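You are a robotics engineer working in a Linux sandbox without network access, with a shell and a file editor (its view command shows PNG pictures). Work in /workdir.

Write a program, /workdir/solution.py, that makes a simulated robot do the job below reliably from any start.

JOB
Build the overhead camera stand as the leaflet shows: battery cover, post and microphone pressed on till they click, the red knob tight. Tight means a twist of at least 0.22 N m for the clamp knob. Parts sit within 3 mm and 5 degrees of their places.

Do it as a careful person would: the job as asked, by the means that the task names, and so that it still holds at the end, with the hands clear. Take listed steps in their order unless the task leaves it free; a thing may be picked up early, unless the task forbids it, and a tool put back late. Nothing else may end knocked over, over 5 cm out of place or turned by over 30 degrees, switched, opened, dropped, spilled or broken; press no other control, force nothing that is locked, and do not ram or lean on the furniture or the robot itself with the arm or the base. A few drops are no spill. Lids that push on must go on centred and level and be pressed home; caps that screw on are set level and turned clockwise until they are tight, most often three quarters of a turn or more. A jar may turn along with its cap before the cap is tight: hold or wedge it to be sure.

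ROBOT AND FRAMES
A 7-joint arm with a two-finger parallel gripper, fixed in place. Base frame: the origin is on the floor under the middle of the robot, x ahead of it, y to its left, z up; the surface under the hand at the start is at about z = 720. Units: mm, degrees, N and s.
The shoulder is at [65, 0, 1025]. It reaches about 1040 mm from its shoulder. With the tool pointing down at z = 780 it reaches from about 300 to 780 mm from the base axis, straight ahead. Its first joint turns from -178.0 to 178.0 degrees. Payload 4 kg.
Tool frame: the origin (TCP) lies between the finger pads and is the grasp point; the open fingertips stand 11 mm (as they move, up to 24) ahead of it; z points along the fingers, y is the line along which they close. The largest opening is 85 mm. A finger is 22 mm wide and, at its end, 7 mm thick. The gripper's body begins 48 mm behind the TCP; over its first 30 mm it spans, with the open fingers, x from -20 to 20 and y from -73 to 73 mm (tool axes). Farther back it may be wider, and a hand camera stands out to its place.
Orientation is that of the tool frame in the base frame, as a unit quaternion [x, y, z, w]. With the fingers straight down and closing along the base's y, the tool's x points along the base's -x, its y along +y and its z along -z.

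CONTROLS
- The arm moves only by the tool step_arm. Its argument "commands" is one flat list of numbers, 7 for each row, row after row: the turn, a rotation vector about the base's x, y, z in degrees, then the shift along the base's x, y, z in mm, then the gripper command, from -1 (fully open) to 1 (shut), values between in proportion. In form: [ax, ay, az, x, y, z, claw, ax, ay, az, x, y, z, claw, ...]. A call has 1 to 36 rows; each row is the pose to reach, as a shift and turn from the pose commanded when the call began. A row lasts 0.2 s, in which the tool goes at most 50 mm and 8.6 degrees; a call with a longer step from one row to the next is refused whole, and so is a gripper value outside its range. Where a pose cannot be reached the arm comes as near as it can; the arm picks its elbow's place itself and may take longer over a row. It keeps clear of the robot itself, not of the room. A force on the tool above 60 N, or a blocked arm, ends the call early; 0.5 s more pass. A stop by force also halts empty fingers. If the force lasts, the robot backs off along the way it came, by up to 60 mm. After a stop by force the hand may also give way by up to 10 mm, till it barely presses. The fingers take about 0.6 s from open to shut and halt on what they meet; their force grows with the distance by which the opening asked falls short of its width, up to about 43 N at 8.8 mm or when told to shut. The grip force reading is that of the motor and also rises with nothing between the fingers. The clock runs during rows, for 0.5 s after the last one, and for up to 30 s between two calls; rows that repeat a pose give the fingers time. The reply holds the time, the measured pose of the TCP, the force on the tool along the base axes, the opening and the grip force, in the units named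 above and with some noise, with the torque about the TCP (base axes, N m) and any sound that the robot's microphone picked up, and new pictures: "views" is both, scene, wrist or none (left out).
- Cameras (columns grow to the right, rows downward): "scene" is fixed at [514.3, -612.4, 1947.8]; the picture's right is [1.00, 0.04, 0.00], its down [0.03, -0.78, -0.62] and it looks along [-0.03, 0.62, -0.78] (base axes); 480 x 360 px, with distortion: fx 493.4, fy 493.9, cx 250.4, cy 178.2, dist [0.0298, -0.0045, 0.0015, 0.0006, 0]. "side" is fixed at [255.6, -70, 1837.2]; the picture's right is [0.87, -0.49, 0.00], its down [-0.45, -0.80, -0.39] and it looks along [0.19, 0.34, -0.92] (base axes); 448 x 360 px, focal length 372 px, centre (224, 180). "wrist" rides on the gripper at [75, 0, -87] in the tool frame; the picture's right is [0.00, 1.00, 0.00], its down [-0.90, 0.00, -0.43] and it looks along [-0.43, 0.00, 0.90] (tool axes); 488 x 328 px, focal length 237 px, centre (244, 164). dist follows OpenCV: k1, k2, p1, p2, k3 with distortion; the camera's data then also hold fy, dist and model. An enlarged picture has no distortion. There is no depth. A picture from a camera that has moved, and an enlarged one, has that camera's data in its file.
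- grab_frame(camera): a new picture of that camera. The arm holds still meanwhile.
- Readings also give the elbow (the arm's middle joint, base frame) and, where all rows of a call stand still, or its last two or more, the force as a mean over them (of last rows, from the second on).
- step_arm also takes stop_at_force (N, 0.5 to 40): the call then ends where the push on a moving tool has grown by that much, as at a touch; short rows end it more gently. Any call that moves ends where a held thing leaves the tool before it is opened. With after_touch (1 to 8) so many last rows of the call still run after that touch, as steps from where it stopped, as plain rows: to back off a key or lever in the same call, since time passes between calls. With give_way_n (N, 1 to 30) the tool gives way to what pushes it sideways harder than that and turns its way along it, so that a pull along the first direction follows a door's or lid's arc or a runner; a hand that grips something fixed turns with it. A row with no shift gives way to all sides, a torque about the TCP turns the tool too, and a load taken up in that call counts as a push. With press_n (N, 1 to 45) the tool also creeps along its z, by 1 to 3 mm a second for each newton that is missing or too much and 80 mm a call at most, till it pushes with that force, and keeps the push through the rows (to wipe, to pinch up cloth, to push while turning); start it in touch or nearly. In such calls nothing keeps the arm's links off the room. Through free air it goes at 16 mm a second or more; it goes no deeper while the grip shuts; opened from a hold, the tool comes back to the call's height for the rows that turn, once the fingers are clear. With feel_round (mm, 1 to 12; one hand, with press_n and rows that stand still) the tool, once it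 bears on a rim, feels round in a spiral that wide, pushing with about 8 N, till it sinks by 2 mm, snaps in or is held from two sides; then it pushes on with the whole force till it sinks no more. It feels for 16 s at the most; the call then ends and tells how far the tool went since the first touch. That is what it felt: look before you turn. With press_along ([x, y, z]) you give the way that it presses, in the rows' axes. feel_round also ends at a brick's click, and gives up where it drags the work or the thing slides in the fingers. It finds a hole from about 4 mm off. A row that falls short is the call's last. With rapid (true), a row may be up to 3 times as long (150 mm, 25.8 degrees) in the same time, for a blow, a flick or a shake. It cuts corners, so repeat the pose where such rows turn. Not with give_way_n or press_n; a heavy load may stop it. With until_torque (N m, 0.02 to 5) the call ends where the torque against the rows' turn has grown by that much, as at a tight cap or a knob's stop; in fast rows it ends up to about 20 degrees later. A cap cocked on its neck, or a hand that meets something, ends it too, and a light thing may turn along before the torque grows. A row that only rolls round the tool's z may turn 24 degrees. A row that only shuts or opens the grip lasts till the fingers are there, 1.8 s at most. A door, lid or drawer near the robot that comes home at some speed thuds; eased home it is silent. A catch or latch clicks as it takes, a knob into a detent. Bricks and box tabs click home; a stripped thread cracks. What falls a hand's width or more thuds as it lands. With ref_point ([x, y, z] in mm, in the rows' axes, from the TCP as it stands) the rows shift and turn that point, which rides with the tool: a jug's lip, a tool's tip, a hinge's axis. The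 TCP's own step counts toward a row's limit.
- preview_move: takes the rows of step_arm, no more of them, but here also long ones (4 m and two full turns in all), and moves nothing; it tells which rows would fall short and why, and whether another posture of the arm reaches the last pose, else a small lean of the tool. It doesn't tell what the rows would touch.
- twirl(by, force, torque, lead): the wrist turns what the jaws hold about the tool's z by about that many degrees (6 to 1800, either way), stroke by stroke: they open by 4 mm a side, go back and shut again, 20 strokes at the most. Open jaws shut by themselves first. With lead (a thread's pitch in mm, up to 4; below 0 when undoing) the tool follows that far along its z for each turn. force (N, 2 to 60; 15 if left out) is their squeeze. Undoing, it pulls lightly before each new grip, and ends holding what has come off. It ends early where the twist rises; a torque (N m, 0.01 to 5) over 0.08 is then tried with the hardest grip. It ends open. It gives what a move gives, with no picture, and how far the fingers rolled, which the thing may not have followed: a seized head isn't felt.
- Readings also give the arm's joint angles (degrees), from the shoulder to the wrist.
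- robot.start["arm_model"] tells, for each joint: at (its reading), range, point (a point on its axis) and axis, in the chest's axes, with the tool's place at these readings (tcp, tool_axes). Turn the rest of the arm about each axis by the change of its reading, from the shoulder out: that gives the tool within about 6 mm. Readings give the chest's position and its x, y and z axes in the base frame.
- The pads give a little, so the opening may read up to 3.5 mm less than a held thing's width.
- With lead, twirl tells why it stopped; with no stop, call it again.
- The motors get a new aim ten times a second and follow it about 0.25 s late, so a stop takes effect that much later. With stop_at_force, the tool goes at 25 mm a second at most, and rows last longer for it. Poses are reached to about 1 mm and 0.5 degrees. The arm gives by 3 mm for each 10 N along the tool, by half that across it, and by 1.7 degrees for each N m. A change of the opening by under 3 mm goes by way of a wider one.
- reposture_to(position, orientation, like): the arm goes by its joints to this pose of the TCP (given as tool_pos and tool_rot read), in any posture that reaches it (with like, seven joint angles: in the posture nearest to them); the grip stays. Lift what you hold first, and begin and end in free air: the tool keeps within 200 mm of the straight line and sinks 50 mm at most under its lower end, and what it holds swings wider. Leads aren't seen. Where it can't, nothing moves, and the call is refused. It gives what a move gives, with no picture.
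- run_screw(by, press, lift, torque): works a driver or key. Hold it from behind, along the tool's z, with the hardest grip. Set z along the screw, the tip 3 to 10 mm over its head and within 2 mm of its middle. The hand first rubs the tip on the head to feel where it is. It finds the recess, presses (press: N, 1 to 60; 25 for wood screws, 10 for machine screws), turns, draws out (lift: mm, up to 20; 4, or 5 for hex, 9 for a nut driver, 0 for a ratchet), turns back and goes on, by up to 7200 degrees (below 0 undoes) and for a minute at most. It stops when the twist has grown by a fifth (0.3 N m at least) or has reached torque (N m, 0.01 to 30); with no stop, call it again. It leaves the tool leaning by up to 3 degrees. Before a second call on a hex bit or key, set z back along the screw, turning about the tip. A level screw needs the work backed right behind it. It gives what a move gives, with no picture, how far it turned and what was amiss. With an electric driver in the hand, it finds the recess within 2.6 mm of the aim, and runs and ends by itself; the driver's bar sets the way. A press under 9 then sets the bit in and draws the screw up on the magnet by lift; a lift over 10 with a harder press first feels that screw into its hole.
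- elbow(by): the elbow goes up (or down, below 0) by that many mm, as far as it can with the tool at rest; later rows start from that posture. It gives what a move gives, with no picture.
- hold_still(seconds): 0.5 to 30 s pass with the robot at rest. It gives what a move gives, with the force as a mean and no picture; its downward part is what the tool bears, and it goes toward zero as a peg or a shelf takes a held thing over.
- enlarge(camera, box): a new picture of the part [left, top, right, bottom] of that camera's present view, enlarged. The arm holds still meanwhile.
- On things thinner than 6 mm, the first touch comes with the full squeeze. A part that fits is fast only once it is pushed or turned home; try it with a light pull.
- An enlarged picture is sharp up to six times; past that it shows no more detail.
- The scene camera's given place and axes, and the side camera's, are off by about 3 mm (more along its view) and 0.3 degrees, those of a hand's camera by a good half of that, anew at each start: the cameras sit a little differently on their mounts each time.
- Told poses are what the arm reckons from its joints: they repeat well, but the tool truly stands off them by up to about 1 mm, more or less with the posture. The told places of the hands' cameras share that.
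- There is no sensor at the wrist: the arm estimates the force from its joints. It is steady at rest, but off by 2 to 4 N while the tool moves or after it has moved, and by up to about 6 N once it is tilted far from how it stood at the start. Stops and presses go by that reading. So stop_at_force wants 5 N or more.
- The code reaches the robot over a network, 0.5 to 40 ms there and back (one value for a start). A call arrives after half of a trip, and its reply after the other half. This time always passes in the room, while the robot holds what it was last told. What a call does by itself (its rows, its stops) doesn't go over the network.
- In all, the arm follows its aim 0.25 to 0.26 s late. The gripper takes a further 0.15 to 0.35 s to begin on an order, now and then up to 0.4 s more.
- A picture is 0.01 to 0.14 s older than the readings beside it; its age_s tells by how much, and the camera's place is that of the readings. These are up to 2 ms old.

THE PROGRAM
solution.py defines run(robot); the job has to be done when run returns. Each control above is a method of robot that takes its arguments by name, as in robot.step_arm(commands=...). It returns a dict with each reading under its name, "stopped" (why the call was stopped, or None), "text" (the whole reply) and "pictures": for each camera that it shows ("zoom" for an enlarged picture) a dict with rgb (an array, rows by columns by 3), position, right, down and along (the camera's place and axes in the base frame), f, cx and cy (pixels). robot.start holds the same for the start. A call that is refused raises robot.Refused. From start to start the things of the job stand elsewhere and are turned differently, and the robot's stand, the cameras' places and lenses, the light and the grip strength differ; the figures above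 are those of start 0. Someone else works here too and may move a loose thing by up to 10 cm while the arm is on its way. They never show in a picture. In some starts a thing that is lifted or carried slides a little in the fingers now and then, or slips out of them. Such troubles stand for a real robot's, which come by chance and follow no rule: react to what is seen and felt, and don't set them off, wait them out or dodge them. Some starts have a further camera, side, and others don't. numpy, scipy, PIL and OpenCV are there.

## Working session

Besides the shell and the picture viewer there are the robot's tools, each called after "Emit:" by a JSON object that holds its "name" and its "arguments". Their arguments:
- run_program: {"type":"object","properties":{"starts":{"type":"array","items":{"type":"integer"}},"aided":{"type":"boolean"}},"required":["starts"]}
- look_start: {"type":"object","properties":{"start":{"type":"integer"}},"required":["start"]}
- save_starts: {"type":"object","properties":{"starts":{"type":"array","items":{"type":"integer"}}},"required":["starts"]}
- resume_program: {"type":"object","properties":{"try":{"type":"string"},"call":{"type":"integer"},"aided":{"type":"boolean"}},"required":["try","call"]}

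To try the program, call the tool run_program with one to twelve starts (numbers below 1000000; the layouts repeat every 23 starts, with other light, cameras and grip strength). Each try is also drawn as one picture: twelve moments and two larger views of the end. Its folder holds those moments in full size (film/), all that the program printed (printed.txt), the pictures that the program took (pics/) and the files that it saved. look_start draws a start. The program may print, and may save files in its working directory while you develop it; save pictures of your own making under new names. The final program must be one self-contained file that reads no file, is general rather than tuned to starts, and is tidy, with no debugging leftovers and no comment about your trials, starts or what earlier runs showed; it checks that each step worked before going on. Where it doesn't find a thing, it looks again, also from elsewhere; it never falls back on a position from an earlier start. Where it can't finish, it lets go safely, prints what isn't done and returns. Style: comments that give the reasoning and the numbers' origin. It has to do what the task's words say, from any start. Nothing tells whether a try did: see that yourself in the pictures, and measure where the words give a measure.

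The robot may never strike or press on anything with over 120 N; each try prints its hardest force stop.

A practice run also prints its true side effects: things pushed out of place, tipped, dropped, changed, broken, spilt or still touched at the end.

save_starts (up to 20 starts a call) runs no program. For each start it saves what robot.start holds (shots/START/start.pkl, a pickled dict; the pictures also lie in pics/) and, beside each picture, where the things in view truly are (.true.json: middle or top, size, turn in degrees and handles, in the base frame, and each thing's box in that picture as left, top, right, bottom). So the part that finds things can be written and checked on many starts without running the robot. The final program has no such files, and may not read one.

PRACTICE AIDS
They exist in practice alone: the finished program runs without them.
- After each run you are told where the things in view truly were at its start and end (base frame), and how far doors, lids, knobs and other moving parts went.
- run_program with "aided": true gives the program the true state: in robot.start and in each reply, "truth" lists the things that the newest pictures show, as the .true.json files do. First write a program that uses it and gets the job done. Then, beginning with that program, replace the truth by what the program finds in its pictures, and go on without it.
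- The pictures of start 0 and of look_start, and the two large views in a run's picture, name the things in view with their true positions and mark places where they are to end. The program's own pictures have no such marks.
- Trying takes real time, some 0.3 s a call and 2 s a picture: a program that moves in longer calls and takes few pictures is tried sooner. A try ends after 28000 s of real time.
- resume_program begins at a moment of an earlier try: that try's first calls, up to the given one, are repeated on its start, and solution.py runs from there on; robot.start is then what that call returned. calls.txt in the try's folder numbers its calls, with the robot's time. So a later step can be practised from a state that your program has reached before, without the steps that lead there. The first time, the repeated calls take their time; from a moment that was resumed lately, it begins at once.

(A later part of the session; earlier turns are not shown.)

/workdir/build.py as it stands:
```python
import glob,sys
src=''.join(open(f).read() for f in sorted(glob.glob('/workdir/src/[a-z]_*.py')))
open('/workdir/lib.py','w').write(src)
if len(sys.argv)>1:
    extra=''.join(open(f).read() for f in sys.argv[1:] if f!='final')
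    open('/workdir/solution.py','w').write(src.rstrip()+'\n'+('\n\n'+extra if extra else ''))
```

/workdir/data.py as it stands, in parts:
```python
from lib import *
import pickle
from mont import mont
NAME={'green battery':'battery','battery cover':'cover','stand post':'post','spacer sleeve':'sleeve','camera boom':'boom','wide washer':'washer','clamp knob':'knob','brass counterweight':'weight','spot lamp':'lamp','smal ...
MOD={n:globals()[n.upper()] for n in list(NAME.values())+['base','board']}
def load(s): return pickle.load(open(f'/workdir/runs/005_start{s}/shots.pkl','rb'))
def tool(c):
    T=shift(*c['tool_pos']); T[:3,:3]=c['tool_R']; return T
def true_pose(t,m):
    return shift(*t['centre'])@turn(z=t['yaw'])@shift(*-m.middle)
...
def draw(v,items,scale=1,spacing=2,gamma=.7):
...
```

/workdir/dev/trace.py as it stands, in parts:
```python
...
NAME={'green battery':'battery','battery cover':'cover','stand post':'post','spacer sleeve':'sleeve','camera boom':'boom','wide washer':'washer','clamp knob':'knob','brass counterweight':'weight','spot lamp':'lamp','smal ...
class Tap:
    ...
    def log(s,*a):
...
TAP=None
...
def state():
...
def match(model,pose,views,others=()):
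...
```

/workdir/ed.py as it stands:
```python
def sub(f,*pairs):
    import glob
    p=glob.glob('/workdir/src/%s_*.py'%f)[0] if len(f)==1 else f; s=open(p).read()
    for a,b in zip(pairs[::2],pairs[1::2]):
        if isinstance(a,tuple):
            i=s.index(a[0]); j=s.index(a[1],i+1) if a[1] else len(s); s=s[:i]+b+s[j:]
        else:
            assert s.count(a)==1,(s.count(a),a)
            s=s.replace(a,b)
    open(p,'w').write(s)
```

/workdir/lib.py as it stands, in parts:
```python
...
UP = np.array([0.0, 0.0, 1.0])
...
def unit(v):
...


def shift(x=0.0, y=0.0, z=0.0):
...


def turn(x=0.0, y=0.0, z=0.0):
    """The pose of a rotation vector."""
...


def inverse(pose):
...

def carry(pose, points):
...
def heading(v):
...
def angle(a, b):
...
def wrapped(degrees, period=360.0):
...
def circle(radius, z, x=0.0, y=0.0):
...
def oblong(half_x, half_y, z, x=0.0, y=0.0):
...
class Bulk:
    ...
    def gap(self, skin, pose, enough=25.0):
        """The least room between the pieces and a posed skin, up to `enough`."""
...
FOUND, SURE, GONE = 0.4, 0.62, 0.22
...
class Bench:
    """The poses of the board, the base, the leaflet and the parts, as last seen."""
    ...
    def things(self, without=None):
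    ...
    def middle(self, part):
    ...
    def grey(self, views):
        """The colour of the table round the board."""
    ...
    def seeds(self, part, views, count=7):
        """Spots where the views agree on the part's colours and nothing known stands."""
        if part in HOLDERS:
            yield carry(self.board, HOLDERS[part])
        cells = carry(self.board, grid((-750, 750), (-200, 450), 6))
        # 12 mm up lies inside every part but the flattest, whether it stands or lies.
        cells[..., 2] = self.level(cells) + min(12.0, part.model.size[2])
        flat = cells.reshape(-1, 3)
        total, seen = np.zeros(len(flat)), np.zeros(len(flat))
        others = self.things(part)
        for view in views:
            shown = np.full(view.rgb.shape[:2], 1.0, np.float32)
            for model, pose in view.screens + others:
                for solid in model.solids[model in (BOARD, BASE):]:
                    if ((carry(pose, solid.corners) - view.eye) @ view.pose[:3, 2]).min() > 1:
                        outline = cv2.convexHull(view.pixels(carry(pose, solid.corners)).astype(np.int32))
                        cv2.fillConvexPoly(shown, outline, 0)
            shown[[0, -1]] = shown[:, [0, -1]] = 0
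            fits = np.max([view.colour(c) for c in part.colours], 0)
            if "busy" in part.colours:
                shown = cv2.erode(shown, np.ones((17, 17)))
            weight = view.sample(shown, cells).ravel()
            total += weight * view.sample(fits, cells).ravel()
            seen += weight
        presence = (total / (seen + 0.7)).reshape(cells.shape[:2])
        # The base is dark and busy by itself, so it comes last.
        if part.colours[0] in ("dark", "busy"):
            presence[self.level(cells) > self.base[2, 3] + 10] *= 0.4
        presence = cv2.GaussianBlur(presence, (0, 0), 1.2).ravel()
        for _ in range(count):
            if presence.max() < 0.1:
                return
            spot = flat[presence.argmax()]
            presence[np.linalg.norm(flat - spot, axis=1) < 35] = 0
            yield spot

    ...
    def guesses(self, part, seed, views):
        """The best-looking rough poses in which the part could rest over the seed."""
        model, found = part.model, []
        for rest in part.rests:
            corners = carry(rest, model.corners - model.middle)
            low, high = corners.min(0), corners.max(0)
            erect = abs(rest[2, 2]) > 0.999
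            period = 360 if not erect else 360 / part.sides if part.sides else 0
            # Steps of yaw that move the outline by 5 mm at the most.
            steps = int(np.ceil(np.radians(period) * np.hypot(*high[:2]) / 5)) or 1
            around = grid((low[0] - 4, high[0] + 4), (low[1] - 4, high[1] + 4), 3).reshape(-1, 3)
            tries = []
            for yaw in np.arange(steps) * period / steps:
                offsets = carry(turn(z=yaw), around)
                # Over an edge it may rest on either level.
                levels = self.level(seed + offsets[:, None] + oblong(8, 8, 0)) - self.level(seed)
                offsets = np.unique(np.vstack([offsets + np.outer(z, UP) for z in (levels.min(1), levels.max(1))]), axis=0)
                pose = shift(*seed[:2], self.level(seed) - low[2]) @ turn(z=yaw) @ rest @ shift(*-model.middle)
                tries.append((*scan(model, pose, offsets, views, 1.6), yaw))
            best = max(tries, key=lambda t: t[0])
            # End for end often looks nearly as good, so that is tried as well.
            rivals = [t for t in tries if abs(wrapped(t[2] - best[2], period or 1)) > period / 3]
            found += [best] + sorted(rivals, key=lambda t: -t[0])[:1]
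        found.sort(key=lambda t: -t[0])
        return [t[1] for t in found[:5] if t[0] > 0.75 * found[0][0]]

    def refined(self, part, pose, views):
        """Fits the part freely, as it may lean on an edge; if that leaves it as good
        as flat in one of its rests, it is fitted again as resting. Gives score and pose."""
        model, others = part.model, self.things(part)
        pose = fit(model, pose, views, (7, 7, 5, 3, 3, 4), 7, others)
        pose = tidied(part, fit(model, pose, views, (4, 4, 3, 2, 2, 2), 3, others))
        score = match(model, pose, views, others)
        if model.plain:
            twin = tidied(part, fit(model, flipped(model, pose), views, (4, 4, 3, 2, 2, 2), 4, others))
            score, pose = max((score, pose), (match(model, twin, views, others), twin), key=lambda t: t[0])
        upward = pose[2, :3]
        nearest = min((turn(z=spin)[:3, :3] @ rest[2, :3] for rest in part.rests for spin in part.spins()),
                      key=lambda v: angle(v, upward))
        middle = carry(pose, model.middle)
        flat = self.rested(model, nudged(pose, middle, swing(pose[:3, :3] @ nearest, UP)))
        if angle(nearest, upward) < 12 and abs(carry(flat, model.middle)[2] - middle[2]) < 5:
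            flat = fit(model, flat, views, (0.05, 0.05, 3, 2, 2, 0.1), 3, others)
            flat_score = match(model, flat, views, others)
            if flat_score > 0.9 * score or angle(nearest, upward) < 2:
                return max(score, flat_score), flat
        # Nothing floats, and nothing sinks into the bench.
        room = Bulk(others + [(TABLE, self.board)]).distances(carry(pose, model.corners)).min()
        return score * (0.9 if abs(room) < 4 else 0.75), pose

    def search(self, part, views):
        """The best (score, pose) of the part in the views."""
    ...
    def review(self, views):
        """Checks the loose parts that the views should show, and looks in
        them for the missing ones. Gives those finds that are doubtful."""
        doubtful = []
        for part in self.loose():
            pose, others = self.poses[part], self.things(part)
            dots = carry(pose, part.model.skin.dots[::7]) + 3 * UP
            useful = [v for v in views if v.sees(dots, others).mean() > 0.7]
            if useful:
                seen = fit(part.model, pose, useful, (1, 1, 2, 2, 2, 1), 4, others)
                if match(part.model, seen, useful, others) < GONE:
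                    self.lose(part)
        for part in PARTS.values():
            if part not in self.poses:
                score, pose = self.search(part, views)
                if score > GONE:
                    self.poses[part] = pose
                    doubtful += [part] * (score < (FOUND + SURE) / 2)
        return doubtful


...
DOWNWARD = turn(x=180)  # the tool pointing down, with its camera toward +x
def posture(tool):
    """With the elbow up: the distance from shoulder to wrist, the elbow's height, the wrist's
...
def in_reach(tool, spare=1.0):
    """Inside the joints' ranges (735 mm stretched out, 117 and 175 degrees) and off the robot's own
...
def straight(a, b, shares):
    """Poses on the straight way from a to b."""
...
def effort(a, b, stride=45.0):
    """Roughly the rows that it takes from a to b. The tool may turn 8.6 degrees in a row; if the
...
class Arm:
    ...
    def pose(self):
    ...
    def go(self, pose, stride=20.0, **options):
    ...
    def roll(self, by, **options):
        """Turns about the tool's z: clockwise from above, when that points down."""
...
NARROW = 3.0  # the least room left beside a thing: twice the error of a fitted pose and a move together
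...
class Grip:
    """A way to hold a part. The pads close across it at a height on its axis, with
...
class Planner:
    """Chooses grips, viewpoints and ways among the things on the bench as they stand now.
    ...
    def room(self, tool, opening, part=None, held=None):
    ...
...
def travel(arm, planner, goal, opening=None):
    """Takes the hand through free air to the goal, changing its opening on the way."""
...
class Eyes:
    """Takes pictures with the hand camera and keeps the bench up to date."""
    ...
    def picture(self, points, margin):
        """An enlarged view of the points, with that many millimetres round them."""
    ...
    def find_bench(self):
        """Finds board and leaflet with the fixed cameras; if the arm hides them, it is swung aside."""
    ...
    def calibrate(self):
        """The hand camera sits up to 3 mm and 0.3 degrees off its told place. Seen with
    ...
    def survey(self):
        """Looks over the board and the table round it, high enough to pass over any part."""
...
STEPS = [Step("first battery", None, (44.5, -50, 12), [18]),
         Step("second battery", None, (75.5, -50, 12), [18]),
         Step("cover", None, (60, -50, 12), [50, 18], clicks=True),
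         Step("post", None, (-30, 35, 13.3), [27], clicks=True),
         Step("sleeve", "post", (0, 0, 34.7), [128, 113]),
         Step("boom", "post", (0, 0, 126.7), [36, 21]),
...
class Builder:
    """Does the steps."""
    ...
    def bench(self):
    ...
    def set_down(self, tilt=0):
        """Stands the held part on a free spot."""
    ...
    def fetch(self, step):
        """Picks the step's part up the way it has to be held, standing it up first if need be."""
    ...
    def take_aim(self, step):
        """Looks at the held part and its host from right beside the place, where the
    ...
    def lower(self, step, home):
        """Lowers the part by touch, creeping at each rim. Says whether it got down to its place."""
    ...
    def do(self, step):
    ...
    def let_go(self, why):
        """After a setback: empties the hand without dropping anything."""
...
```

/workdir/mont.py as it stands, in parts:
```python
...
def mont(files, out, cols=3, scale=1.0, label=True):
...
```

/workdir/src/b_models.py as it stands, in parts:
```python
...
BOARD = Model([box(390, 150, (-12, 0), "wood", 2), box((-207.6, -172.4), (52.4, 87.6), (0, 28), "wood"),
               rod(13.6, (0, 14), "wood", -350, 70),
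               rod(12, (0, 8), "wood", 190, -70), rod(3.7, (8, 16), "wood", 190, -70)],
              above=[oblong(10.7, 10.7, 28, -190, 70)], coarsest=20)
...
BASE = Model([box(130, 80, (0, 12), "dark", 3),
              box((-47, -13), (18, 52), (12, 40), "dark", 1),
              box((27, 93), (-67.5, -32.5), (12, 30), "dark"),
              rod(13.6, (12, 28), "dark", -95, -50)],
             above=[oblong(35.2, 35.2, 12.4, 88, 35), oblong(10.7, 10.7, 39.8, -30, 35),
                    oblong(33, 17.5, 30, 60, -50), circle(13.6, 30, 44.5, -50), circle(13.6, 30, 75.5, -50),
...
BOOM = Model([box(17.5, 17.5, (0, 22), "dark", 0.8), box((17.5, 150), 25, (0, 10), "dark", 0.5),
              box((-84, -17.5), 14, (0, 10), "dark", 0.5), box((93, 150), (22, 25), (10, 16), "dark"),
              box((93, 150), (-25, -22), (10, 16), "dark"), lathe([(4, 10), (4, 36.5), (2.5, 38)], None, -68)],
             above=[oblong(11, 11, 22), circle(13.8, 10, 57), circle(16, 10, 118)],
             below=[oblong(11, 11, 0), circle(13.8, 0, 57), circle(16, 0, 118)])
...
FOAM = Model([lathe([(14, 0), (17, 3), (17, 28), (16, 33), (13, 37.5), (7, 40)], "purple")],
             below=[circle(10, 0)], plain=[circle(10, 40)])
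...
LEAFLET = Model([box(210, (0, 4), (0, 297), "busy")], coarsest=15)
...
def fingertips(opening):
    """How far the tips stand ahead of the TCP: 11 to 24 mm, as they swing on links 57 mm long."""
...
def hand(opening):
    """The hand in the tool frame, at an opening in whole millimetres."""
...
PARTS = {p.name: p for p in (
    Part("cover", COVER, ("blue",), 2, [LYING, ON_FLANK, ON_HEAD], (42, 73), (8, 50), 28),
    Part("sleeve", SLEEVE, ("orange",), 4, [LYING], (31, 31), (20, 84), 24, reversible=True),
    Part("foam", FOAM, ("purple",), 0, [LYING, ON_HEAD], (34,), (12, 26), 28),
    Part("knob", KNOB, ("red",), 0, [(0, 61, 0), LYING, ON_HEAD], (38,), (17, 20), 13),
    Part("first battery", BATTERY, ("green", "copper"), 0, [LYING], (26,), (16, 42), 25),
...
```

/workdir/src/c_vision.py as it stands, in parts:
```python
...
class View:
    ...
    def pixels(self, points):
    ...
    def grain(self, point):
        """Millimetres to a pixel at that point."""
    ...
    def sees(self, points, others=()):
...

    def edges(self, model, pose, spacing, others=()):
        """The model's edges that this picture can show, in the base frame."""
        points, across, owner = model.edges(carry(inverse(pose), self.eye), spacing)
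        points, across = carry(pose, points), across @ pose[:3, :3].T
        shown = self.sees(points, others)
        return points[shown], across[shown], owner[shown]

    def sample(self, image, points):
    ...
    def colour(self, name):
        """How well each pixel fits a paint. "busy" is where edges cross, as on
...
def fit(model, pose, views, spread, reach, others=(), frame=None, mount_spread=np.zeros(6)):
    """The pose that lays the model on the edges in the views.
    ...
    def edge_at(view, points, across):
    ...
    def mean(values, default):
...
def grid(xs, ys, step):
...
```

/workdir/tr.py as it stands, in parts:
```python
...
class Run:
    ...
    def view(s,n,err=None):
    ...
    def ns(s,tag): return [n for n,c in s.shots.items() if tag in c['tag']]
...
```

View /workdir/tmp/v.png

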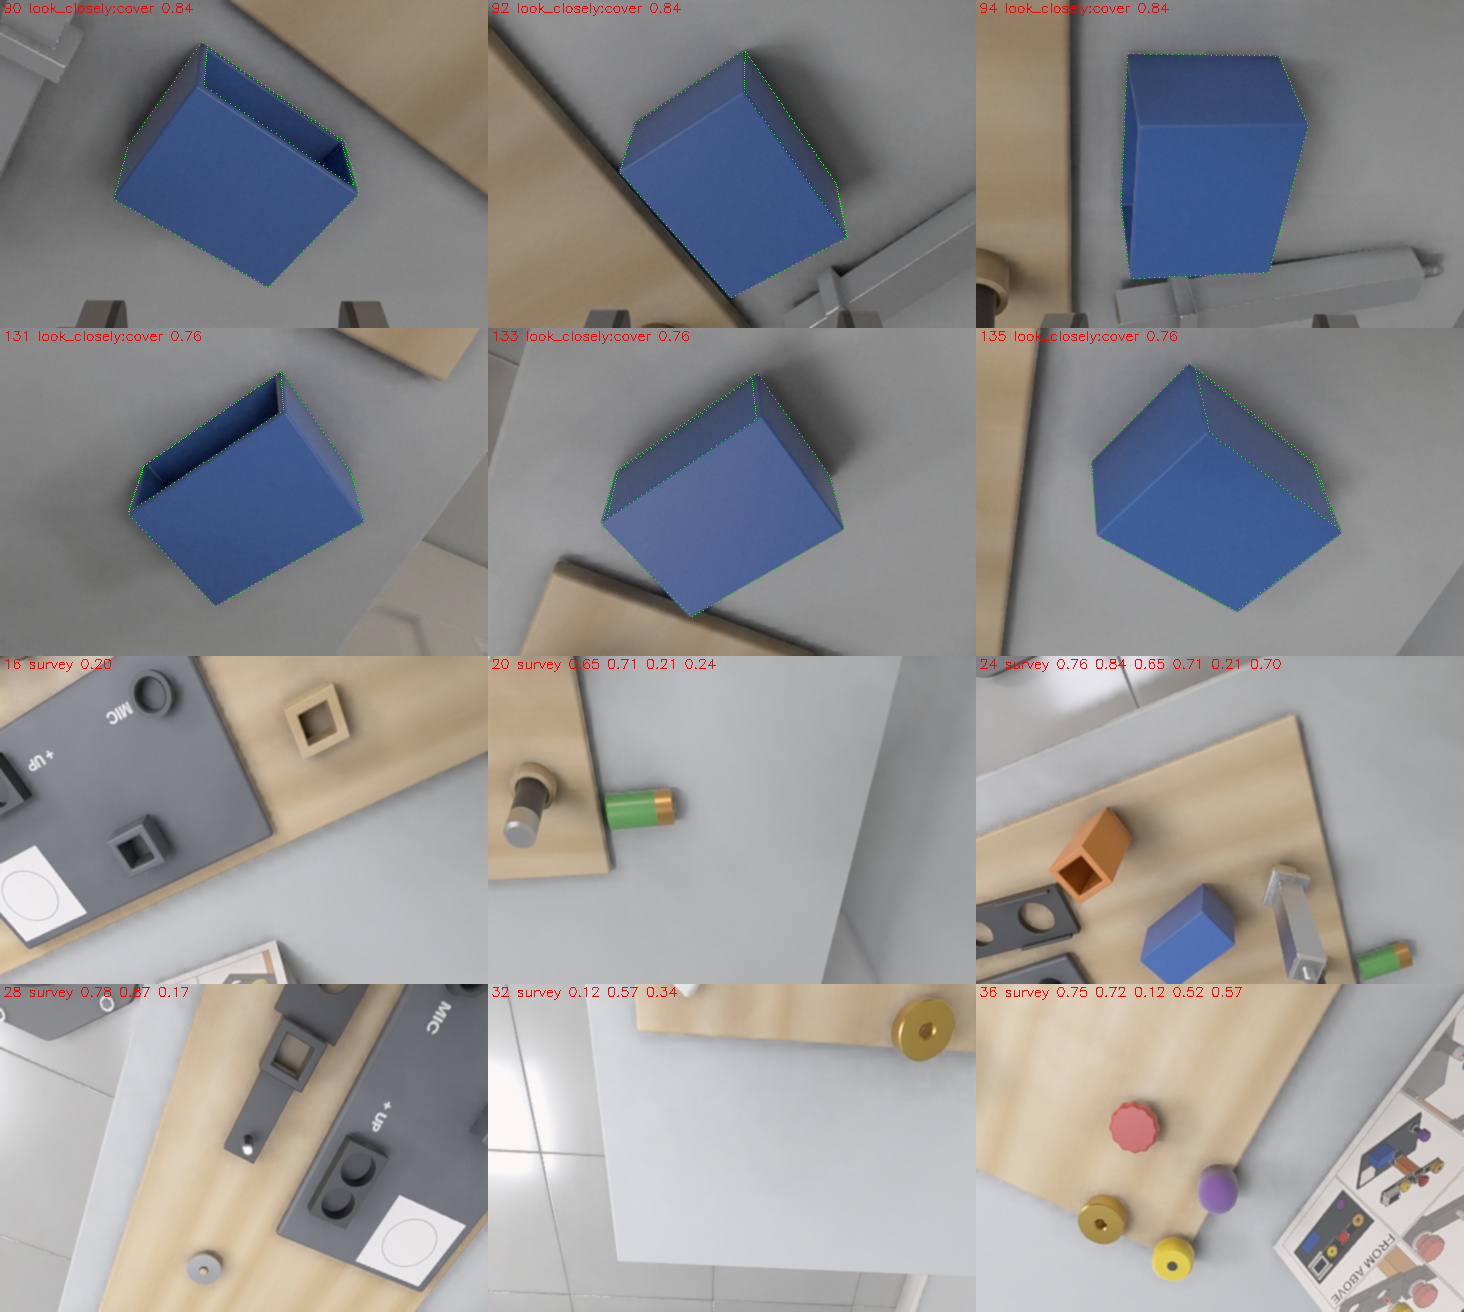

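```bash
cd /workdir && git status >/dev/null 2>&1 || (git init -q . && printf 'runs\nshots\npics\ntmp\nstart0\n__pycache__\n' > .gitignore); git add -A >/dev/null 2>&1; git commit -qm "pipeline" 2>&1 | tail -1; grep -n "self.top" src/b_models.py; python3 - <<'E'
from ed import sub
sub('b',
'''        self.widths, self.waist, self.depth, self.reversible = widths, waist, depth, reversible
''','''        self.widths, self.waist, self.depth, self.reversible = widths, waist, depth, reversible
        self.top = max(s.middle[2] + s.half[2] for s in model.solids if (abs(s.middle) < s.half)[:2].all())
''')
sub('f',
'height == part.model.size[2]','height == part.top',
'Grip(part, spin, 0, part.model.size[2], share * part.depth)','Grip(part, spin, 0, part.top, share * part.depth)',
'''    """Chooses grips, viewpoints and ways among the things on the bench as they stand now."""

    def __init__(self, bench, without=None):
        self.bench, self.things = bench, bench.things(without)
''','''    """Chooses grips, viewpoints and ways among the things on the bench as they stand now.
    `spare` scales the margins: a grip is chosen with the full ones, so that it
    still works with smaller ones once the part sits a little otherwise in the hand."""

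    def __init__(self, bench, without=None, spare=1.0):
        self.bench, self.things, self.spare = bench, bench.things(without), spare
''',
('''        return in_reach(a) and in_reach(b) and all(''','    def route'),'''        return (in_reach(a, self.spare) and in_reach(b, self.spare)
                and all(self.room(pose, opening) >= self.spare * NARROW for pose in straight(a, b, np.linspace(0, 1, count))))

''',
'''    def viewpoint(self, start, eye, points, distance, earlier, yaws):
        """A tool pose from which the hand camera (at `eye` in the tool frame) sees
        the points, from another side than the earlier views."""''','''    def viewpoint(self, start, eye, points, distance, earlier, yaws, along):
        """A tool pose from which the hand camera (at `eye` in the tool frame) sees the
        points, from another side than the earlier views, and if it can along that line."""''',
'''                options.append((effort(start, tool) / 40 - apart / 40 - slant / 80 + lean / 100 + farther, tool))''',
'''                worth = apart / 40 + slant / 80 + 4 * min(abs(ray @ along), 0.6)
                options.append((effort(start, tool) / 40 + lean / 100 + farther - worth, tool))''',
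'''        cost = np.linalg.norm(spots - near, axis=1) + 6 * np.maximum(70 - room, 0)''',
'''        # The table's edges aren't known, so the board is preferred.
        cost = np.linalg.norm(spots - near, axis=1) + 6 * np.maximum(70 - room, 0) + 120 * (spots[:, 2] < bench.board[2, 3] - 6)''',
'''            if angle(tool[:3, 2], -UP) < 72 and carry(tool, hand(width).skin.dots)[:, 2].min() > 1:''',
'''            lowest = carry(tool, hand(width).skin.dots)[:, 2].min()
            if angle(tool[:3, 2], -UP) < 80 - 8 * self.spare and lowest > 1 + (self.spare - 1) * NARROW:''',
'''            for tool in sorted(filter(in_reach, tools), key=lambda t: effort(start, t) + max(40 - posture(t)[2], 0)
                               + 60 * abs((t @ held)[:3, 2] @ outward)):
                if (self.obstacles.gap(model.skin, shift(z=7) @ tool @ held) > 8''',
'''            tools = [tool for tool in tools if in_reach(tool, self.spare)]
            tools.sort(key=lambda t: effort(start, t) + max(40 - posture(t)[2], 0) + 60 * abs((t @ held)[:3, 2] @ outward)
                       + 100 * (not in_reach(t)))
            for tool in tools:
                if (self.obstacles.gap(model.skin, shift(z=7) @ tool @ held) > 5 + self.spare * NARROW''')
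sub('c',
('''            if unit(view.eye - dots[0]) @ pose[:3, 2] > 0.3''','        grain = view.grain(points.mean(0))\n        for colour'),
'''            # Seen at a grazing angle, the line merges with the outline.
            squareness = unit(view.eye - dots[0]) @ pose[:3, 2]
            if squareness > 0.25 and view.sees(dots, others).mean() > 0.7:
                doubt += (squareness - 0.25) * edge_at(view, dots, unit(np.cross(along, dots - view.eye))).mean()
                weight += squareness - 0.25
''',
'''    support, doubt, inside, outside = [], [], [], []
''','''    support, inside, outside = [], [], []
    doubt, weight = 0.0, 0.02
''',
'(1 - 0.5 * mean(doubt, 0.0))','(1 - 0.5 * doubt / weight)')
sub('g',
'def look(self, points, margin, distance, count, yaws=range(-140, 141, 20)):','def look(self, points, margin, distance, count, yaws=range(-140, 141, 20), along=(0, 0, 0)):',
'distance, views, yaws)','distance, views, yaws, along)',
('''            count = 2 if bench.poses''','            score, pose = bench.refined'),
'''            pose = bench.poses[part]
            lying = abs(pose[2, 2]) < 0.9  # then it takes a look at its ends to tell which is which
            views = self.look(carry(pose, model.skin.dots[::7]), 20, 250 + model.radius / 2, 2 + lying,
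                              along=pose[:3, 2] * lying)
''',
'bench.refined(part, bench.poses[part], views)','bench.refined(part, pose, views)')
sub('h','arm, planner = self.arm, Planner(self.bench)\n        for _ in range(2)','arm, planner = self.arm, Planner(self.bench, spare=0.4)\n        for _ in range(2)',
'self.arm, self.bench, Planner(self.bench)\n','self.arm, self.bench, Planner(self.bench, spare=0.4)\n',
'arm.grip(grip.width - 3 if model is FOAM else 0)\n        if abs(arm.width - grip.width) > 4:','arm.grip(FOAM_GRIP if model is FOAM else 0)\n        if abs(arm.width - grip.width) > 4 and model is not FOAM:',
'TOUCH = 6.0','FOAM_GRIP = 29\nTOUCH = 6.0')
E
cat > dev/x1.py <<'E'
def boom_yaw(b,tag):
    B=b.bench; P=PARTS['boom']
    views=b.eyes.look(carry(B.poses[P],BOOM.skin.dots[::7]),20,280,2)
    p=B.poses[P]
    for r in (12,4): p=fit(BOOM,p,views,(1,2,3,1,1,1),r,B.things(P),p)
    base=fit(BASE,B.base,views,(.02,.02,.5,1.5,1.5,.2),4,B.things(BASE))
    TAP.stack.append('x'); m=match(BOOM,p,views,B.things(P)); TAP.stack.pop()
    B.poses[P]=p; y=wrapped(heading(p[:3,0])-heading(B.base[:3,0]))
    TAP.log('## %s boom yaw %.2f (base now %.2f) pitch %.1f m %.2f'%(tag,y,heading(base[:3,0])-heading(B.base[:3,0]),np.degrees(p[2,0]),m),b.arm.sounds); return y
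def push(b,y,goal):
    arm=b.arm; B=b.bench; P=PARTS['boom']
    tool=min((B.poses[P]@shift(125,0,2+fingertips(70))@turn(z=s)@DOWNWARD for s in (0,180)),key=lambda t:abs(posture(t)[3]))
    travel(arm,Planner(B),shift(z=35)@tool,70); arm.go(tool,5)
    side=B.poses[P][:3,1]*np.sign(goal-y); far=10+136*np.radians(abs(goal-y)); out=[]
    for d in [*np.arange(6,far,1.5),far]:
        arm.go(shift(*d*side)@tool,3); f=-np.array(arm.reading['wrist_force'])@side
        out.append('%.1f/%.1f:%.1f'%(d,(arm.pose-tool)[:3,3]@side,f))
        if f>12: break
    TAP.log('## push',*out,arm.sounds)
    arm.go(shift(*(d-10)*side)@tool,3); arm.go(shift(z=35)@arm.aim,10)
def _run(robot):
    global FOAM_GRIP
    b=Builder(robot); b.eyes.find_bench(); b.eyes.calibrate(); b.eyes.survey(); arm=b.arm; B=b.bench
    S={s.part.name:s for s in STEPS}
    def attempt(f):
        for _ in range(3):
            try: return f()
            except Setback as e: print(e); b.let_go(str(e))
        raise RuntimeError
    for n in ('post','sleeve','boom','washer'): attempt(lambda:b.do(S[n]))
    boom_yaw(b,'before')
    g=arm.grip
    def grip(o):
        g(o)
        if o==48: TAP.stack.append('stroke'); b.eyes.picture(carry(B.poses[PARTS['boom']],BOOM.corners),10); TAP.stack.pop(); TAP.log('## stroke',*[(k,TAP.truth[k][0]['yaw'],TAP.truth[k][0]['tilt']) for k in ('boom','washer','post')])
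    arm.grip=grip
    attempt(lambda:b.do(S['knob'])); arm.grip=g
    y=boom_yaw(b,'tight')
    push(b,y,0 if y<-1 else 2); y=boom_yaw(b,'pushed')
    tool=min((B.poses[PARTS['knob']]@Grip(PARTS['knob'],s,0,26,13).tool for s in range(0,360,15)),key=lambda t:abs(posture(t)[3]))
    travel(arm,Planner(B),shift(z=35)@tool,55); arm.go(tool,5); arm.grip(0); arm.go(shift(z=-5.5)@tool); arm.roll(5)
    h=arm.reading['moment'][2]; arm.grip(48); TAP.log('## torque %.2f'%(h-arm.reading['moment'][2])); arm.go(shift(z=40)@arm.aim,10)
    boom_yaw(b,'retight')
    attempt(lambda:b.do(S['mic']))
    lah=Eyes.look_at_held
    def peek(s): TAP.stack.append('peek'); s.picture(carry(arm.pose@arm.held,FOAM.corners),14); TAP.stack.pop()
    Eyes.look_at_held=peek
    for FOAM_GRIP in (29,27,25,21):
        def trial():
            b.fetch(S['foam']); w=arm.reading['width'],arm.reading['finger_force']; home=b.take_aim(S['foam']); ok=b.lower(S['foam'],home); r=arm.reading
            left=(arm.pose-home)[2,3]; peek(b.eyes)
            if ok: arm.go(shift(z=45)@home,4)
            TAP.log('## foam',FOAM_GRIP,w,ok,'left %.1f'%left,r['wrist_force'],r['width'],r['finger_force'],arm.sounds)
            b.set_down()
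        attempt(trial)
E
python3 build.py dev/trace.py dev/x1.py && OMP_NUM_THREADS=1 python3 t3.py 2 2>&1 | tail -15 | cut -c1-120
```

```text
bash: line 92: git: command not found
2 first  ok24/0 0.0s | second ok24/0 0.1s | cover right(90->90 slant 0 pitch 90) 0.0s | post right(93->90 slant 26 pitchbash: git: command not found
```

Emit:
{"name": "run_program", "arguments": {"starts": [10,11,1,27], "aided": true}}

```text
start 10: the program ran to its end; ended at 49 s after 39 calls; force stops 0; side effects: none; picture: runs/019_start10/film.png
truly, at the start (base frame, mm): green battery middle [349.0, 315.0, 757.0], turned 47.0 degrees; green battery middle [421.0, 521.0, 757.0], turned -172.0 degrees; spacer sleeve middle [160.0, 586.0, 766.0], turned 94.0 degrees; camera boom middle [354.0, 188.0, 751.0], turned -35.0 degrees; wide washer middle [558.0, 91.0, 741.0], turned -45.0 degrees; brass counterweight middle [755.0, 177.0, 743.0], turned 35.0 degrees; spot lamp middle [810.0, 19.0, 736.0], turned 20.0 degrees; small camera middle [618.0, 110.0, 754.0], turned -41.0 degrees; foam windscreen middle [721.0, -73.0, 740.0], turned 89.0 degrees; battery cover middle [247.0, 648.0, 748.0], turned -153.0 degrees; stand post middle [306.0, 446.0, 813.0], turned -23.0 degrees; clamp knob middle [786.0, 113.0, 745.0], turned 62.0 degrees; pencil microphone middle [275.0, 572.0, 769.0], turned -45.0 degrees; camera stand base middle [512.0, 314.0, 752.0], turned -45.0 degrees; camera parts board middle [473.0, 275.0, 740.0], turned -45.0 degrees; camera stand leaflet middle [671.0, 498.0, 853.0], turned -48.0 degrees
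truly, at the end (base frame, mm): green battery middle [349.0, 315.0, 757.0], turned 47.0 degrees; green battery middle [421.0, 521.0, 757.0], turned -172.0 degrees; spacer sleeve middle [160.0, 586.0, 766.0], turned 94.0 degrees; camera boom middle [354.0, 188.0, 751.0], turned -35.0 degrees; wide washer middle [558.0, 91.0, 741.0], turned -45.0 degrees; brass counterweight middle [755.0, 177.0, 743.0], turned 35.0 degrees; spot lamp middle [810.0, 19.0, 736.0], turned 20.0 degrees; small camera middle [618.0, 110.0, 754.0], turned -41.0 degrees; foam windscreen middle [721.0, -73.0, 740.0], turned 89.0 degrees; battery cover middle [247.0, 648.0, 748.0], turned -153.0 degrees; stand post middle [306.0, 446.0, 813.0], turned -23.0 degrees; clamp knob middle [786.0, 113.0, 745.0], turned 62.0 degrees; pencil microphone middle [275.0, 572.0, 769.0], turned -45.0 degrees; camera stand base middle [512.0, 314.0, 752.0], turned -45.0 degrees; camera parts board middle [473.0, 275.0, 740.0], turned -45.0 degrees; camera stand leaflet middle [671.0, 498.0, 853.0], turned -48.0 degrees
ine 1702, in g
    try: r=f(self,*a,**k)
           ~^^^^^^^^^^^^^
  File "solution.py", line 1285, in survey
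    for part in bench.review(views):
                ~~~~~~~~~~~~^^^^^^^
  File "solution.py", line 835, in review
    doubtful += [part] * (score < (FOUND + SURE) / 2)
                ~~~~~~~^~~~~~~~~~~~~~~~~~~~~~~~~~~~~~
TypeError: can't multiply sequence by non-int of type 'numpy.bool'

start 11: the program ran to its end; ended at 48 s after 40 calls; force stops 0; side effects: none; picture: runs/019_start11/film.png
truly, at the start (base frame, mm): green battery middle [323.0, 340.0, 757.0], turned 103.0 degrees; green battery middle [333.0, 456.0, 757.0], turned 69.0 degrees; spacer sleeve middle [114.0, 458.0, 778.0], turned 171.0 degrees; camera boom middle [390.0, 174.0, 751.0], turned 143.0 degrees; wide washer middle [558.0, 91.0, 741.0], turned -45.0 degrees; brass counterweight middle [829.0, 97.0, 743.0], turned 170.0 degrees; spot lamp middle [595.0, 24.0, 748.0], turned -115.0 degrees; small camera middle [705.0, 180.0, 754.0], turned -173.0 degrees; foam windscreen middle [683.0, 26.0, 752.0], turned -17.0 degrees; battery cover middle [331.0, 607.0, 760.0], turned -97.0 degrees; stand post middle [220.0, 521.0, 813.0], turned 111.0 degrees; clamp knob middle [629.0, -52.0, 745.0], turned -9.0 degrees; pencil microphone middle [275.0, 572.0, 769.0], turned -45.0 degrees; camera parts board middle [473.0, 275.0, 740.0], turned -45.0 degrees; camera stand base middle [512.0, 314.0, 752.0], turned -45.0 degrees
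truly, at the end (base frame, mm): green battery middle [323.0, 340.0, 757.0], turned 103.0 degrees; green battery middle [333.0, 456.0, 757.0], turned 69.0 degrees; spacer sleeve middle [114.0, 458.0, 778.0], turned 171.0 degrees; camera boom middle [390.0, 174.0, 751.0], turned 143.0 degrees; wide washer middle [558.0, 91.0, 741.0], turned -45.0 degrees; brass counterweight middle [829.0, 97.0, 743.0], turned 170.0 degrees; spot lamp middle [595.0, 24.0, 748.0], turned -115.0 degrees; small camera middle [705.0, 180.0, 754.0], turned -173.0 degrees; foam windscreen middle [683.0, 26.0, 752.0], turned -17.0 degrees; battery cover middle [331.0, 607.0, 760.0], turned -97.0 degrees; stand post middle [220.0, 521.0, 813.0], turned 111.0 degrees; clamp knob middle [629.0, -52.0, 745.0], turned -9.0 degrees; pencil microphone middle [275.0, 572.0, 769.0], turned -45.0 degrees
truly, parts that move: door lever turns from 0 (shut) to 40 (open) degrees: -0 at the start, -0 to -0 on the way, -0 at the end
ine 1702, in g
    try: r=f(self,*a,**k)
           ~^^^^^^^^^^^^^
  File "solution.py", line 1285, in survey
    for part in bench.review(views):
                ~~~~~~~~~~~~^^^^^^^
  File "solution.py", line 835, in review
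    doubtful += [part] * (score < (FOUND + SURE) / 2)
                ~~~~~~~^~~~~~~~~~~~~~~~~~~~~~~~~~~~~~
TypeError: can't multiply sequence by non-int of type 'numpy.bool'

start 1: the program ran to its end; ended at 44 s after 38 calls; force stops 0; side effects: none; picture: runs/019_start1/film.png
truly, at the start (base frame, mm): green battery middle [135.0, 745.0, 733.0], turned -132.0 degrees; green battery middle [216.0, 284.0, 745.0], turned -168.0 degrees; spacer sleeve middle [129.0, 452.0, 778.0], turned 149.0 degrees; camera boom middle [287.0, 355.0, 751.0], turned 131.0 degrees; wide washer middle [452.0, 197.0, 741.0], turned -45.0 degrees; brass counterweight middle [679.0, 162.0, 743.0], turned -46.0 degrees; spot lamp middle [732.0, 212.0, 748.0], turned 54.0 degrees; small camera middle [518.0, 66.0, 754.0], turned 6.0 degrees; foam windscreen middle [679.0, 270.0, 752.0], turned -105.0 degrees; battery cover middle [177.0, 549.0, 760.0], turned 156.0 degrees; stand post middle [100.0, 605.0, 813.0], turned -168.0 degrees; clamp knob middle [611.0, 222.0, 745.0], turned 115.0 degrees; pencil microphone middle [169.0, 678.0, 769.0], turned -45.0 degrees
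truly, at the end (base frame, mm): green battery middle [135.0, 745.0, 733.0], turned -132.0 degrees; green battery middle [216.0, 284.0, 745.0], turned -168.0 degrees; spacer sleeve middle [129.0, 452.0, 778.0], turned 149.0 degrees; camera boom middle [287.0, 355.0, 751.0], turned 131.0 degrees; wide washer middle [452.0, 197.0, 741.0], turned -45.0 degrees; brass counterweight middle [679.0, 162.0, 743.0], turned -46.0 degrees; spot lamp middle [732.0, 212.0, 748.0], turned 54.0 degrees; small camera middle [518.0, 66.0, 754.0], turned 6.0 degrees; foam windscreen middle [679.0, 270.0, 752.0], turned -105.0 degrees; battery cover middle [177.0, 549.0, 760.0], turned 156.0 degrees; stand post middle [100.0, 605.0, 813.0], turned -168.0 degrees; clamp knob middle [611.0, 222.0, 745.0], turned 115.0 degrees; pencil microphone middle [169.0, 678.0, 769.0], turned -45.0 degrees; camera stand base middle [406.0, 420.0, 752.0], turned -45.0 degrees; camera stand leaflet middle [688.0, 522.0, 853.0], turned -47.0 degrees; camera parts board middle [367.0, 381.0, 740.0], turned -45.0 degrees
truly, parts that move: door lever turns from 0 (shut) to 40 (open) degrees: -0 at the start, -0 to -0 on the way, -0 at the end
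ine 1702, in g
    try: r=f(self,*a,**k)
           ~^^^^^^^^^^^^^
  File "solution.py", line 1285, in survey
    for part in bench.review(views):
                ~~~~~~~~~~~~^^^^^^^
  File "solution.py", line 835, in review
    doubtful += [part] * (score < (FOUND + SURE) / 2)
                ~~~~~~~^~~~~~~~~~~~~~~~~~~~~~~~~~~~~~
TypeError: can't multiply sequence by non-int of type 'numpy.bool'

start 27: the program ran to its end; ended at 50 s after 40 calls; force stops 0; side effects: none; picture: runs/019_start27/film.png
truly, at the start (base frame, mm): green battery middle [136.0, 491.0, 745.0], turned -40.0 degrees; green battery middle [421.0, 432.0, 757.0], turned 124.0 degrees; spacer sleeve middle [355.0, 349.0, 778.0], turned -149.0 degrees; camera boom middle [431.0, 128.0, 751.0], turned 129.0 degrees; wide washer middle [558.0, 21.0, 741.0], turned -45.0 degrees; brass counterweight middle [624.0, -105.0, 743.0], turned 68.0 degrees; spot lamp middle [627.0, 33.0, 748.0], turned 56.0 degrees; small camera middle [738.0, -10.0, 754.0], turned -36.0 degrees; foam windscreen middle [766.0, 122.0, 752.0], turned 22.0 degrees; battery cover middle [322.0, 448.0, 760.0], turned 154.0 degrees; stand post middle [275.0, 240.0, 813.0], turned -58.0 degrees; clamp knob middle [786.0, -78.0, 733.0], turned -82.0 degrees; pencil microphone middle [275.0, 501.0, 769.0], turned -45.0 degrees
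truly, at the end (base frame, mm): green battery middle [136.0, 491.0, 745.0], turned -40.0 degrees; green battery middle [421.0, 432.0, 757.0], turned 124.0 degrees; spacer sleeve middle [355.0, 349.0, 778.0], turned -149.0 degrees; camera boom middle [431.0, 128.0, 751.0], turned 129.0 degrees; wide washer middle [558.0, 21.0, 741.0], turned -45.0 degrees; brass counterweight middle [624.0, -105.0, 743.0], turned 68.0 degrees; spot lamp middle [627.0, 33.0, 748.0], turned 56.0 degrees; small camera middle [738.0, -10.0, 754.0], turned -36.0 degrees; foam windscreen middle [766.0, 122.0, 752.0], turned 22.0 degrees; battery cover middle [322.0, 448.0, 760.0], turned 154.0 degrees; stand post middle [275.0, 240.0, 813.0], turned -58.0 degrees; clamp knob middle [786.0, -78.0, 733.0], turned -82.0 degrees; pencil microphone middle [275.0, 501.0, 769.0], turned -45.0 degrees; camera stand base middle [512.0, 243.0, 752.0], turned -45.0 degrees; camera stand leaflet middle [676.0, 477.0, 853.0], turned -48.0 degrees; camera parts board middle [473.0, 204.0, 740.0], turned -45.0 degrees
ine 1702, in g
    try: r=f(self,*a,**k)
           ~^^^^^^^^^^^^^
  File "solution.py", line 1285, in survey
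    for part in bench.review(views):
                ~~~~~~~~~~~~^^^^^^^
  File "solution.py", line 835, in review
    doubtful += [part] * (score < (FOUND + SURE) / 2)
                ~~~~~~~^~~~~~~~~~~~~~~~~~~~~~~~~~~~~~
TypeError: can't multiply sequence by non-int of type 'numpy.bool'
```

```bash
cd /workdir; for d in runs/019_*; do echo $d; grep "^##" $d/log.txt | sed "s/'//g; s/, /,/g; s/\.0,/,/g" | awk '/stroke/{printf "%s%s%s ",$3,$4,$5; next} {print}' | sed 's/(boom,/b/g; s/)(washer,/ w/g; s/)(post,/ p/g; s/,0)/;/g'| cut -c1-330; done
```

```text
runs/019_start1
runs/019_start10
runs/019_start11
runs/019_start27
```

```bash
cd /workdir && python3 - <<'E'
from ed import sub
sub('d',
'''                    doubtful += [part] * (score < (FOUND + SURE) / 2)
''','''                    if score < (FOUND + SURE) / 2:
                        doubtful.append(part)
''',
'''            total += weight * view.sample(fits, cells).ravel()
''','''            fits = view.sample(np.max([view.colour(c) for c in part.colours], 0), cells)
            if "busy" in part.colours:
                fits = np.where(on_board, (fits + 1 - view.sample(view.colour("wood"), cells)) / 1.5, fits)
            total += weight * fits.ravel()
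''',
'''            fits = np.max([view.colour(c) for c in part.colours], 0)
            if "busy" in part.colours:
                shown''','''            if "busy" in part.colours:
                shown''',
('''        cells = carry(self.board, grid((-750''','        flat = cells'),'''        cells = grid((-750, 750), (-200, 450), 6)
        off_board = np.linalg.norm(np.maximum(np.abs(cells) - BOARD.solids[0].half, 0), axis=2)
        cells = carry(self.board, cells)
        level = self.level(cells)
        on_board = np.abs(level - self.board[2, 3]) < 9
        # 12 mm up lies inside every part but the flattest, whether it stands or lies.
        cells[..., 2] = level + min(12.0, part.model.size[2])
''',
('''        # The base is dark and busy by itself''','        presence = cv2.Gauss'),'''        # The base, and the floor beyond the table, are dark and busy by themselves: they come last.
        if part.colours[0] in ("dark", "busy"):
            presence *= np.where(level > self.base[2, 3] + 10, 0.4, np.interp(off_board, (100, 300), (1, 0.4)))
''',
'''        score = match(model, pose, views, others)
        if model.plain:''','''        # A stray line at a picture's rim would match the bit of a model that reaches in there.
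        if not any(view.shows(model, pose) > 0.6 for view in views):
            return 0.0, pose
        score = match(model, pose, views, others)
        if model.plain:''',
('''            dots = carry(pose, part.model.skin.dots[::7]) + 3''','            if useful:'),'''            useful = [view for view in views if view.shows(part.model, pose, others) > 0.7]
''')
sub('c','''    def edges(self, model, pose, spacing, others=()):
''','''    def shows(self, model, pose, others=()):
        """The share of the model that is in the picture and not hidden (but by what it stands on)."""
        return self.sees(carry(pose, model.skin.dots[::7]) + 3 * UP, others).mean()

    def edges(self, model, pose, spacing, others=()):
''')
E
cat > t6.py <<'E'
from tr import *
from data import NAME
for name in sys.argv[1:]:
    R=Run(name); ns=[n for n,c in R.shots.items() if c['tag']=='survey'][:12]
    st=R.state(ns[-1]+8); b=Bench(st['board'],st['leaflet']); b.base=st['base']
    views=[R.view(n) for n in ns]; g=b.grey(views)
    for v in views: v.grey=g
    T=[t for n in ns for t in R.shots[n]['truth'] if t['name'] in NAME]; out=[]; t0=time.time()
    for p in PARTS.values():
        s,pose=b.search(p,views)
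        if s>GONE: b.poses[p]=pose
        e=999 if pose is None else min([np.linalg.norm(carry(pose,p.model.middle)-t['centre']) for t in T if NAME[t['name']]==p.name.split()[-1]]+[999])
        if e>3.5 or s<.5: out.append('%s %.2f e%.0f'%(p.name,s,e))
    print(name,'%.0fs'%(time.time()-t0),' | '.join(out),flush=True)
E
python3 build.py dev/trace.py dev/x1.py; export OMP_NUM_THREADS=1; (python3 t6.py 019_start{1,10,11,27} 016_start3 018_start0 & python3 t6.py 018_start{1,2,3,4,7}; wait)
```

```text
018_start1 27s foam 0.67 e15 | second battery 0.48 e1
019_start1 28s foam 0.68 e14 | second battery 0.48 e0
019_start10 28s lamp 0.81 e302
018_start2 32s 
018_start3 18s foam 0.78 e12
019_start11 29s foam 0.47 e1 | knob 0.68 e6 | weight 0.50 e1
018_start4 20s lamp 0.45 e2 | washer 0.80 e4
019_start27 17s foam 0.57 e6 | lamp 0.47 e0
018_start7 20s second battery 0.47 e2 | weight 0.28 e1
016_start3 25s foam 0.66 e10
018_start0 35s first battery 0.71 e4 | washer 0.78 e5
```

```bash
cd /workdir && cat > t7.py <<'E'
from tr import *
from data import NAME
ims=[]
for a in sys.argv[1:]:
    name,pn=a.split(':'); R=Run(name); ns=[n for n,c in R.shots.items() if c['tag']=='survey'][:12]
    st=R.state(ns[-1]+8); b=Bench(st['board'],st['leaflet']); b.base=st['base']
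    views=[R.view(n) for n in ns]; g=b.grey(views)
    for v in views: v.grey=g
    p=PARTS[pn]; s,pose=b.search(p,views)
    print(a,s,pose[:3,3],angle(pose[:3,2],UP),carry(inverse(b.board),pose[:3,3]),[x.round() for x in b.seeds(p,views)][:3])
    vs=sorted(views,key=lambda v:-v.shows(p.model,pose))[:3]
    ims+=[draw(v,[(p.model,pose),(LEAFLET,b.leaflet)]) for v in vs]
mont(ims,'tmp/v.png',3)
E
OMP_NUM_THREADS=1 python3 t7.py 019_start10:lamp 018_start1:foam
```

```text
019_start10:lamp 0.805140271785834 [762.93 305.95 730.68] 60.00012448932051 [182.75 227.24  -1.31] [array([807.,  14., 732.]), array([747., 345., 732.]), array([756., 167., 744.])]
018_start1:foam 0.6718614549001196 [684.85 270.51 718.7 ] 1.8169003343826302 [302.98 145.64 -12.75] [array([689., 270., 743.])]
```

View /workdir/tmp/v.png

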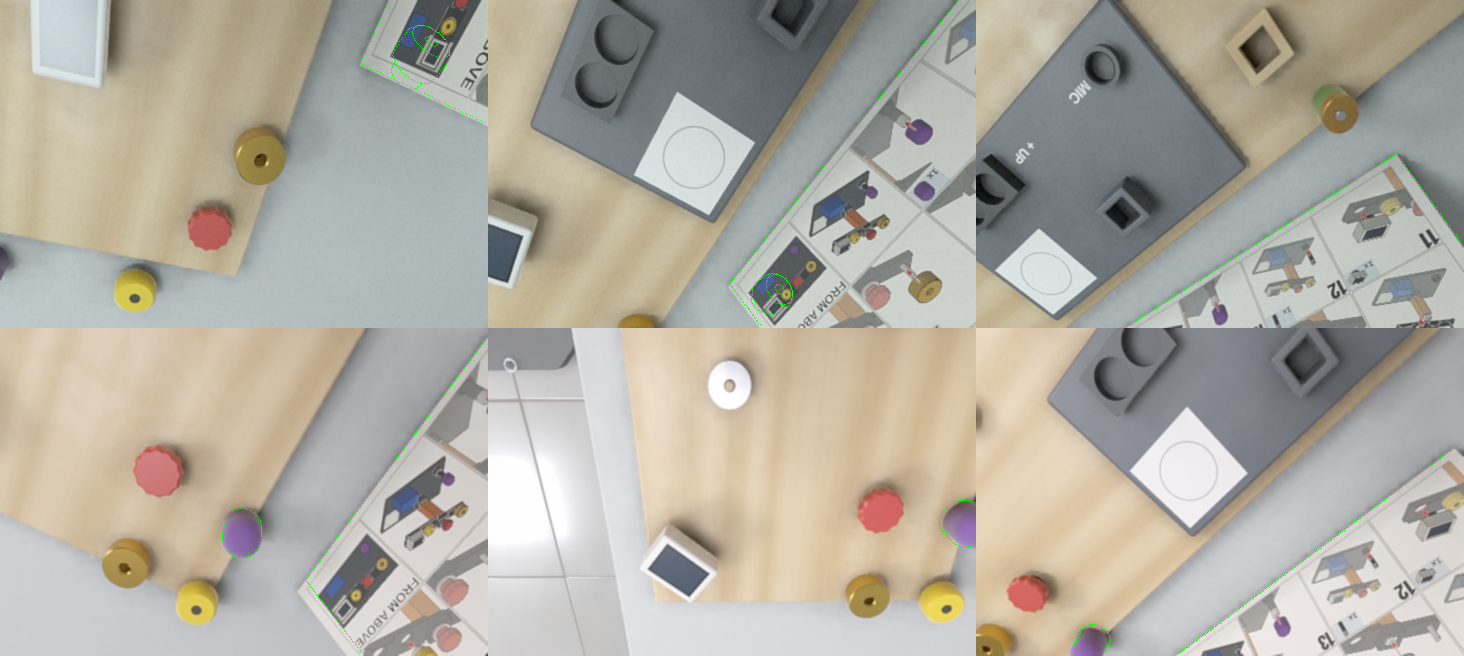

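```bash
cd /workdir && python3 - <<'E'
from ed import sub
sub('d',
'view.shows(model, pose) > 0.6','view.shows(model, pose, others) > 0.45',
"# A stray line at a picture's rim would match the bit of a model that reaches in there.","# Any stray line would match a model of which only a sliver shows.",
('''                for solid in model.solids[model in (BOARD, BASE):]:''','            shown[[0, -1]]'),
'''                dots = carry(pose, model.skin.dots)
                ahead = (dots - view.eye) @ view.pose[:3, 2] > 10
                for index in set(model.skin.owners[ahead]) - ({0} if model in (BOARD, BASE) else set()):
                    outline = cv2.convexHull(view.pixels(dots[ahead & (model.skin.owners == index)]).astype(np.int32))
                    cv2.fillConvexPoly(shown, outline, 0)
''',
'''        for rest in part.rests:
            corners = carry(rest''','''        # Over an edge it may rest on either level.
        by_edge = np.ptp(self.level(seed + circle(25, 0))) > 0
        for rest, either in itertools.product(part.rests, (np.min, np.max) if by_edge else (np.max,)):
            corners = carry(rest''',
('''                # Over an edge it may rest on either level.
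                levels''','                pose = shift(*seed[:2]'),'''                offsets[:, 2] = either(self.level(seed + offsets[:, None] + oblong(8, 8, 0)), axis=1) - self.level(seed)
''','found[:5]','found[:6]')
E
python3 build.py; cat > tmp/q.py <<'E'
from tr import *
ims=[]
R=Run('019_start10'); n=[n for n,c in R.shots.items() if c['cam']=='scene'][0]
L=shift(671,498,853)@turn(z=-48)
st=R.state(100); print(carry(inverse(L),st['leaflet'][:3,3]),heading(st['leaflet'][:3,0]))
for nm,c in (('018_start1',(688,522,-47)),('018_start7',(660,562,-61)),('018_start3',(637,559,-37)),('018_start4',(676,477,-48)),('019_start27',(676,477,-48))):
    s=Run(nm).state(100); print(nm,carry(inverse(shift(*c[:2],853)@turn(z=c[2])),s['leaflet'][:3,3]),heading(s['leaflet'][:3,0])-c[2])
P=grid((-225,225),(-15,110),1/3)[::-1][...,[0,2,1]]
P=carry(st['leaflet'],P)
vs=sorted([R.view(n) for n in R.shots if R.shots[n]['cam']=='wrist'],key=lambda v:-v.sees(P[::20,::20].reshape(-1,3)).mean())[:2]
for v in vs:
    im=v.sample(v.rgb,P)[...,::-1].astype(np.uint8).copy()
    for x in range(-210,211,30): cv2.putText(im,'|%d'%x,((x+225)*3-1,372),0,.35,(0,0,255))
    for z in range(0,111,10): cv2.putText(im,'-%d'%z,(0,(110-z)*3+3),0,.35,(0,0,255))
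    ims.append(im)
cv2.imwrite('tmp/v.png',np.vstack(ims))
E
OMP_NUM_THREADS=1 python3 -c "exec(open('tmp/q.py').read())"; ls shots/12/pics
```

```text
[  -2.03  -94.19 -132.96] -48.40283618363852
018_start1 [ -12.69  -92.48 -133.  ] 0.00714130902028387
018_start7 [  -0.17  -93.76 -133.03] -0.3650861529093845
018_start3 [   2.42  -92.27 -133.  ] 0.05782500927541179
018_start4 [  -3.23  -95.21 -133.05] -0.04369676733272598
019_start27 [  -0.04  -93.58 -132.94] -0.12128851243695493
000_scene.json
000_scene.png
000_scene.true.json
000_side.json
000_side.png
000_side.true.json
000_wrist.json
000_wrist.png
000_wrist.true.json
```

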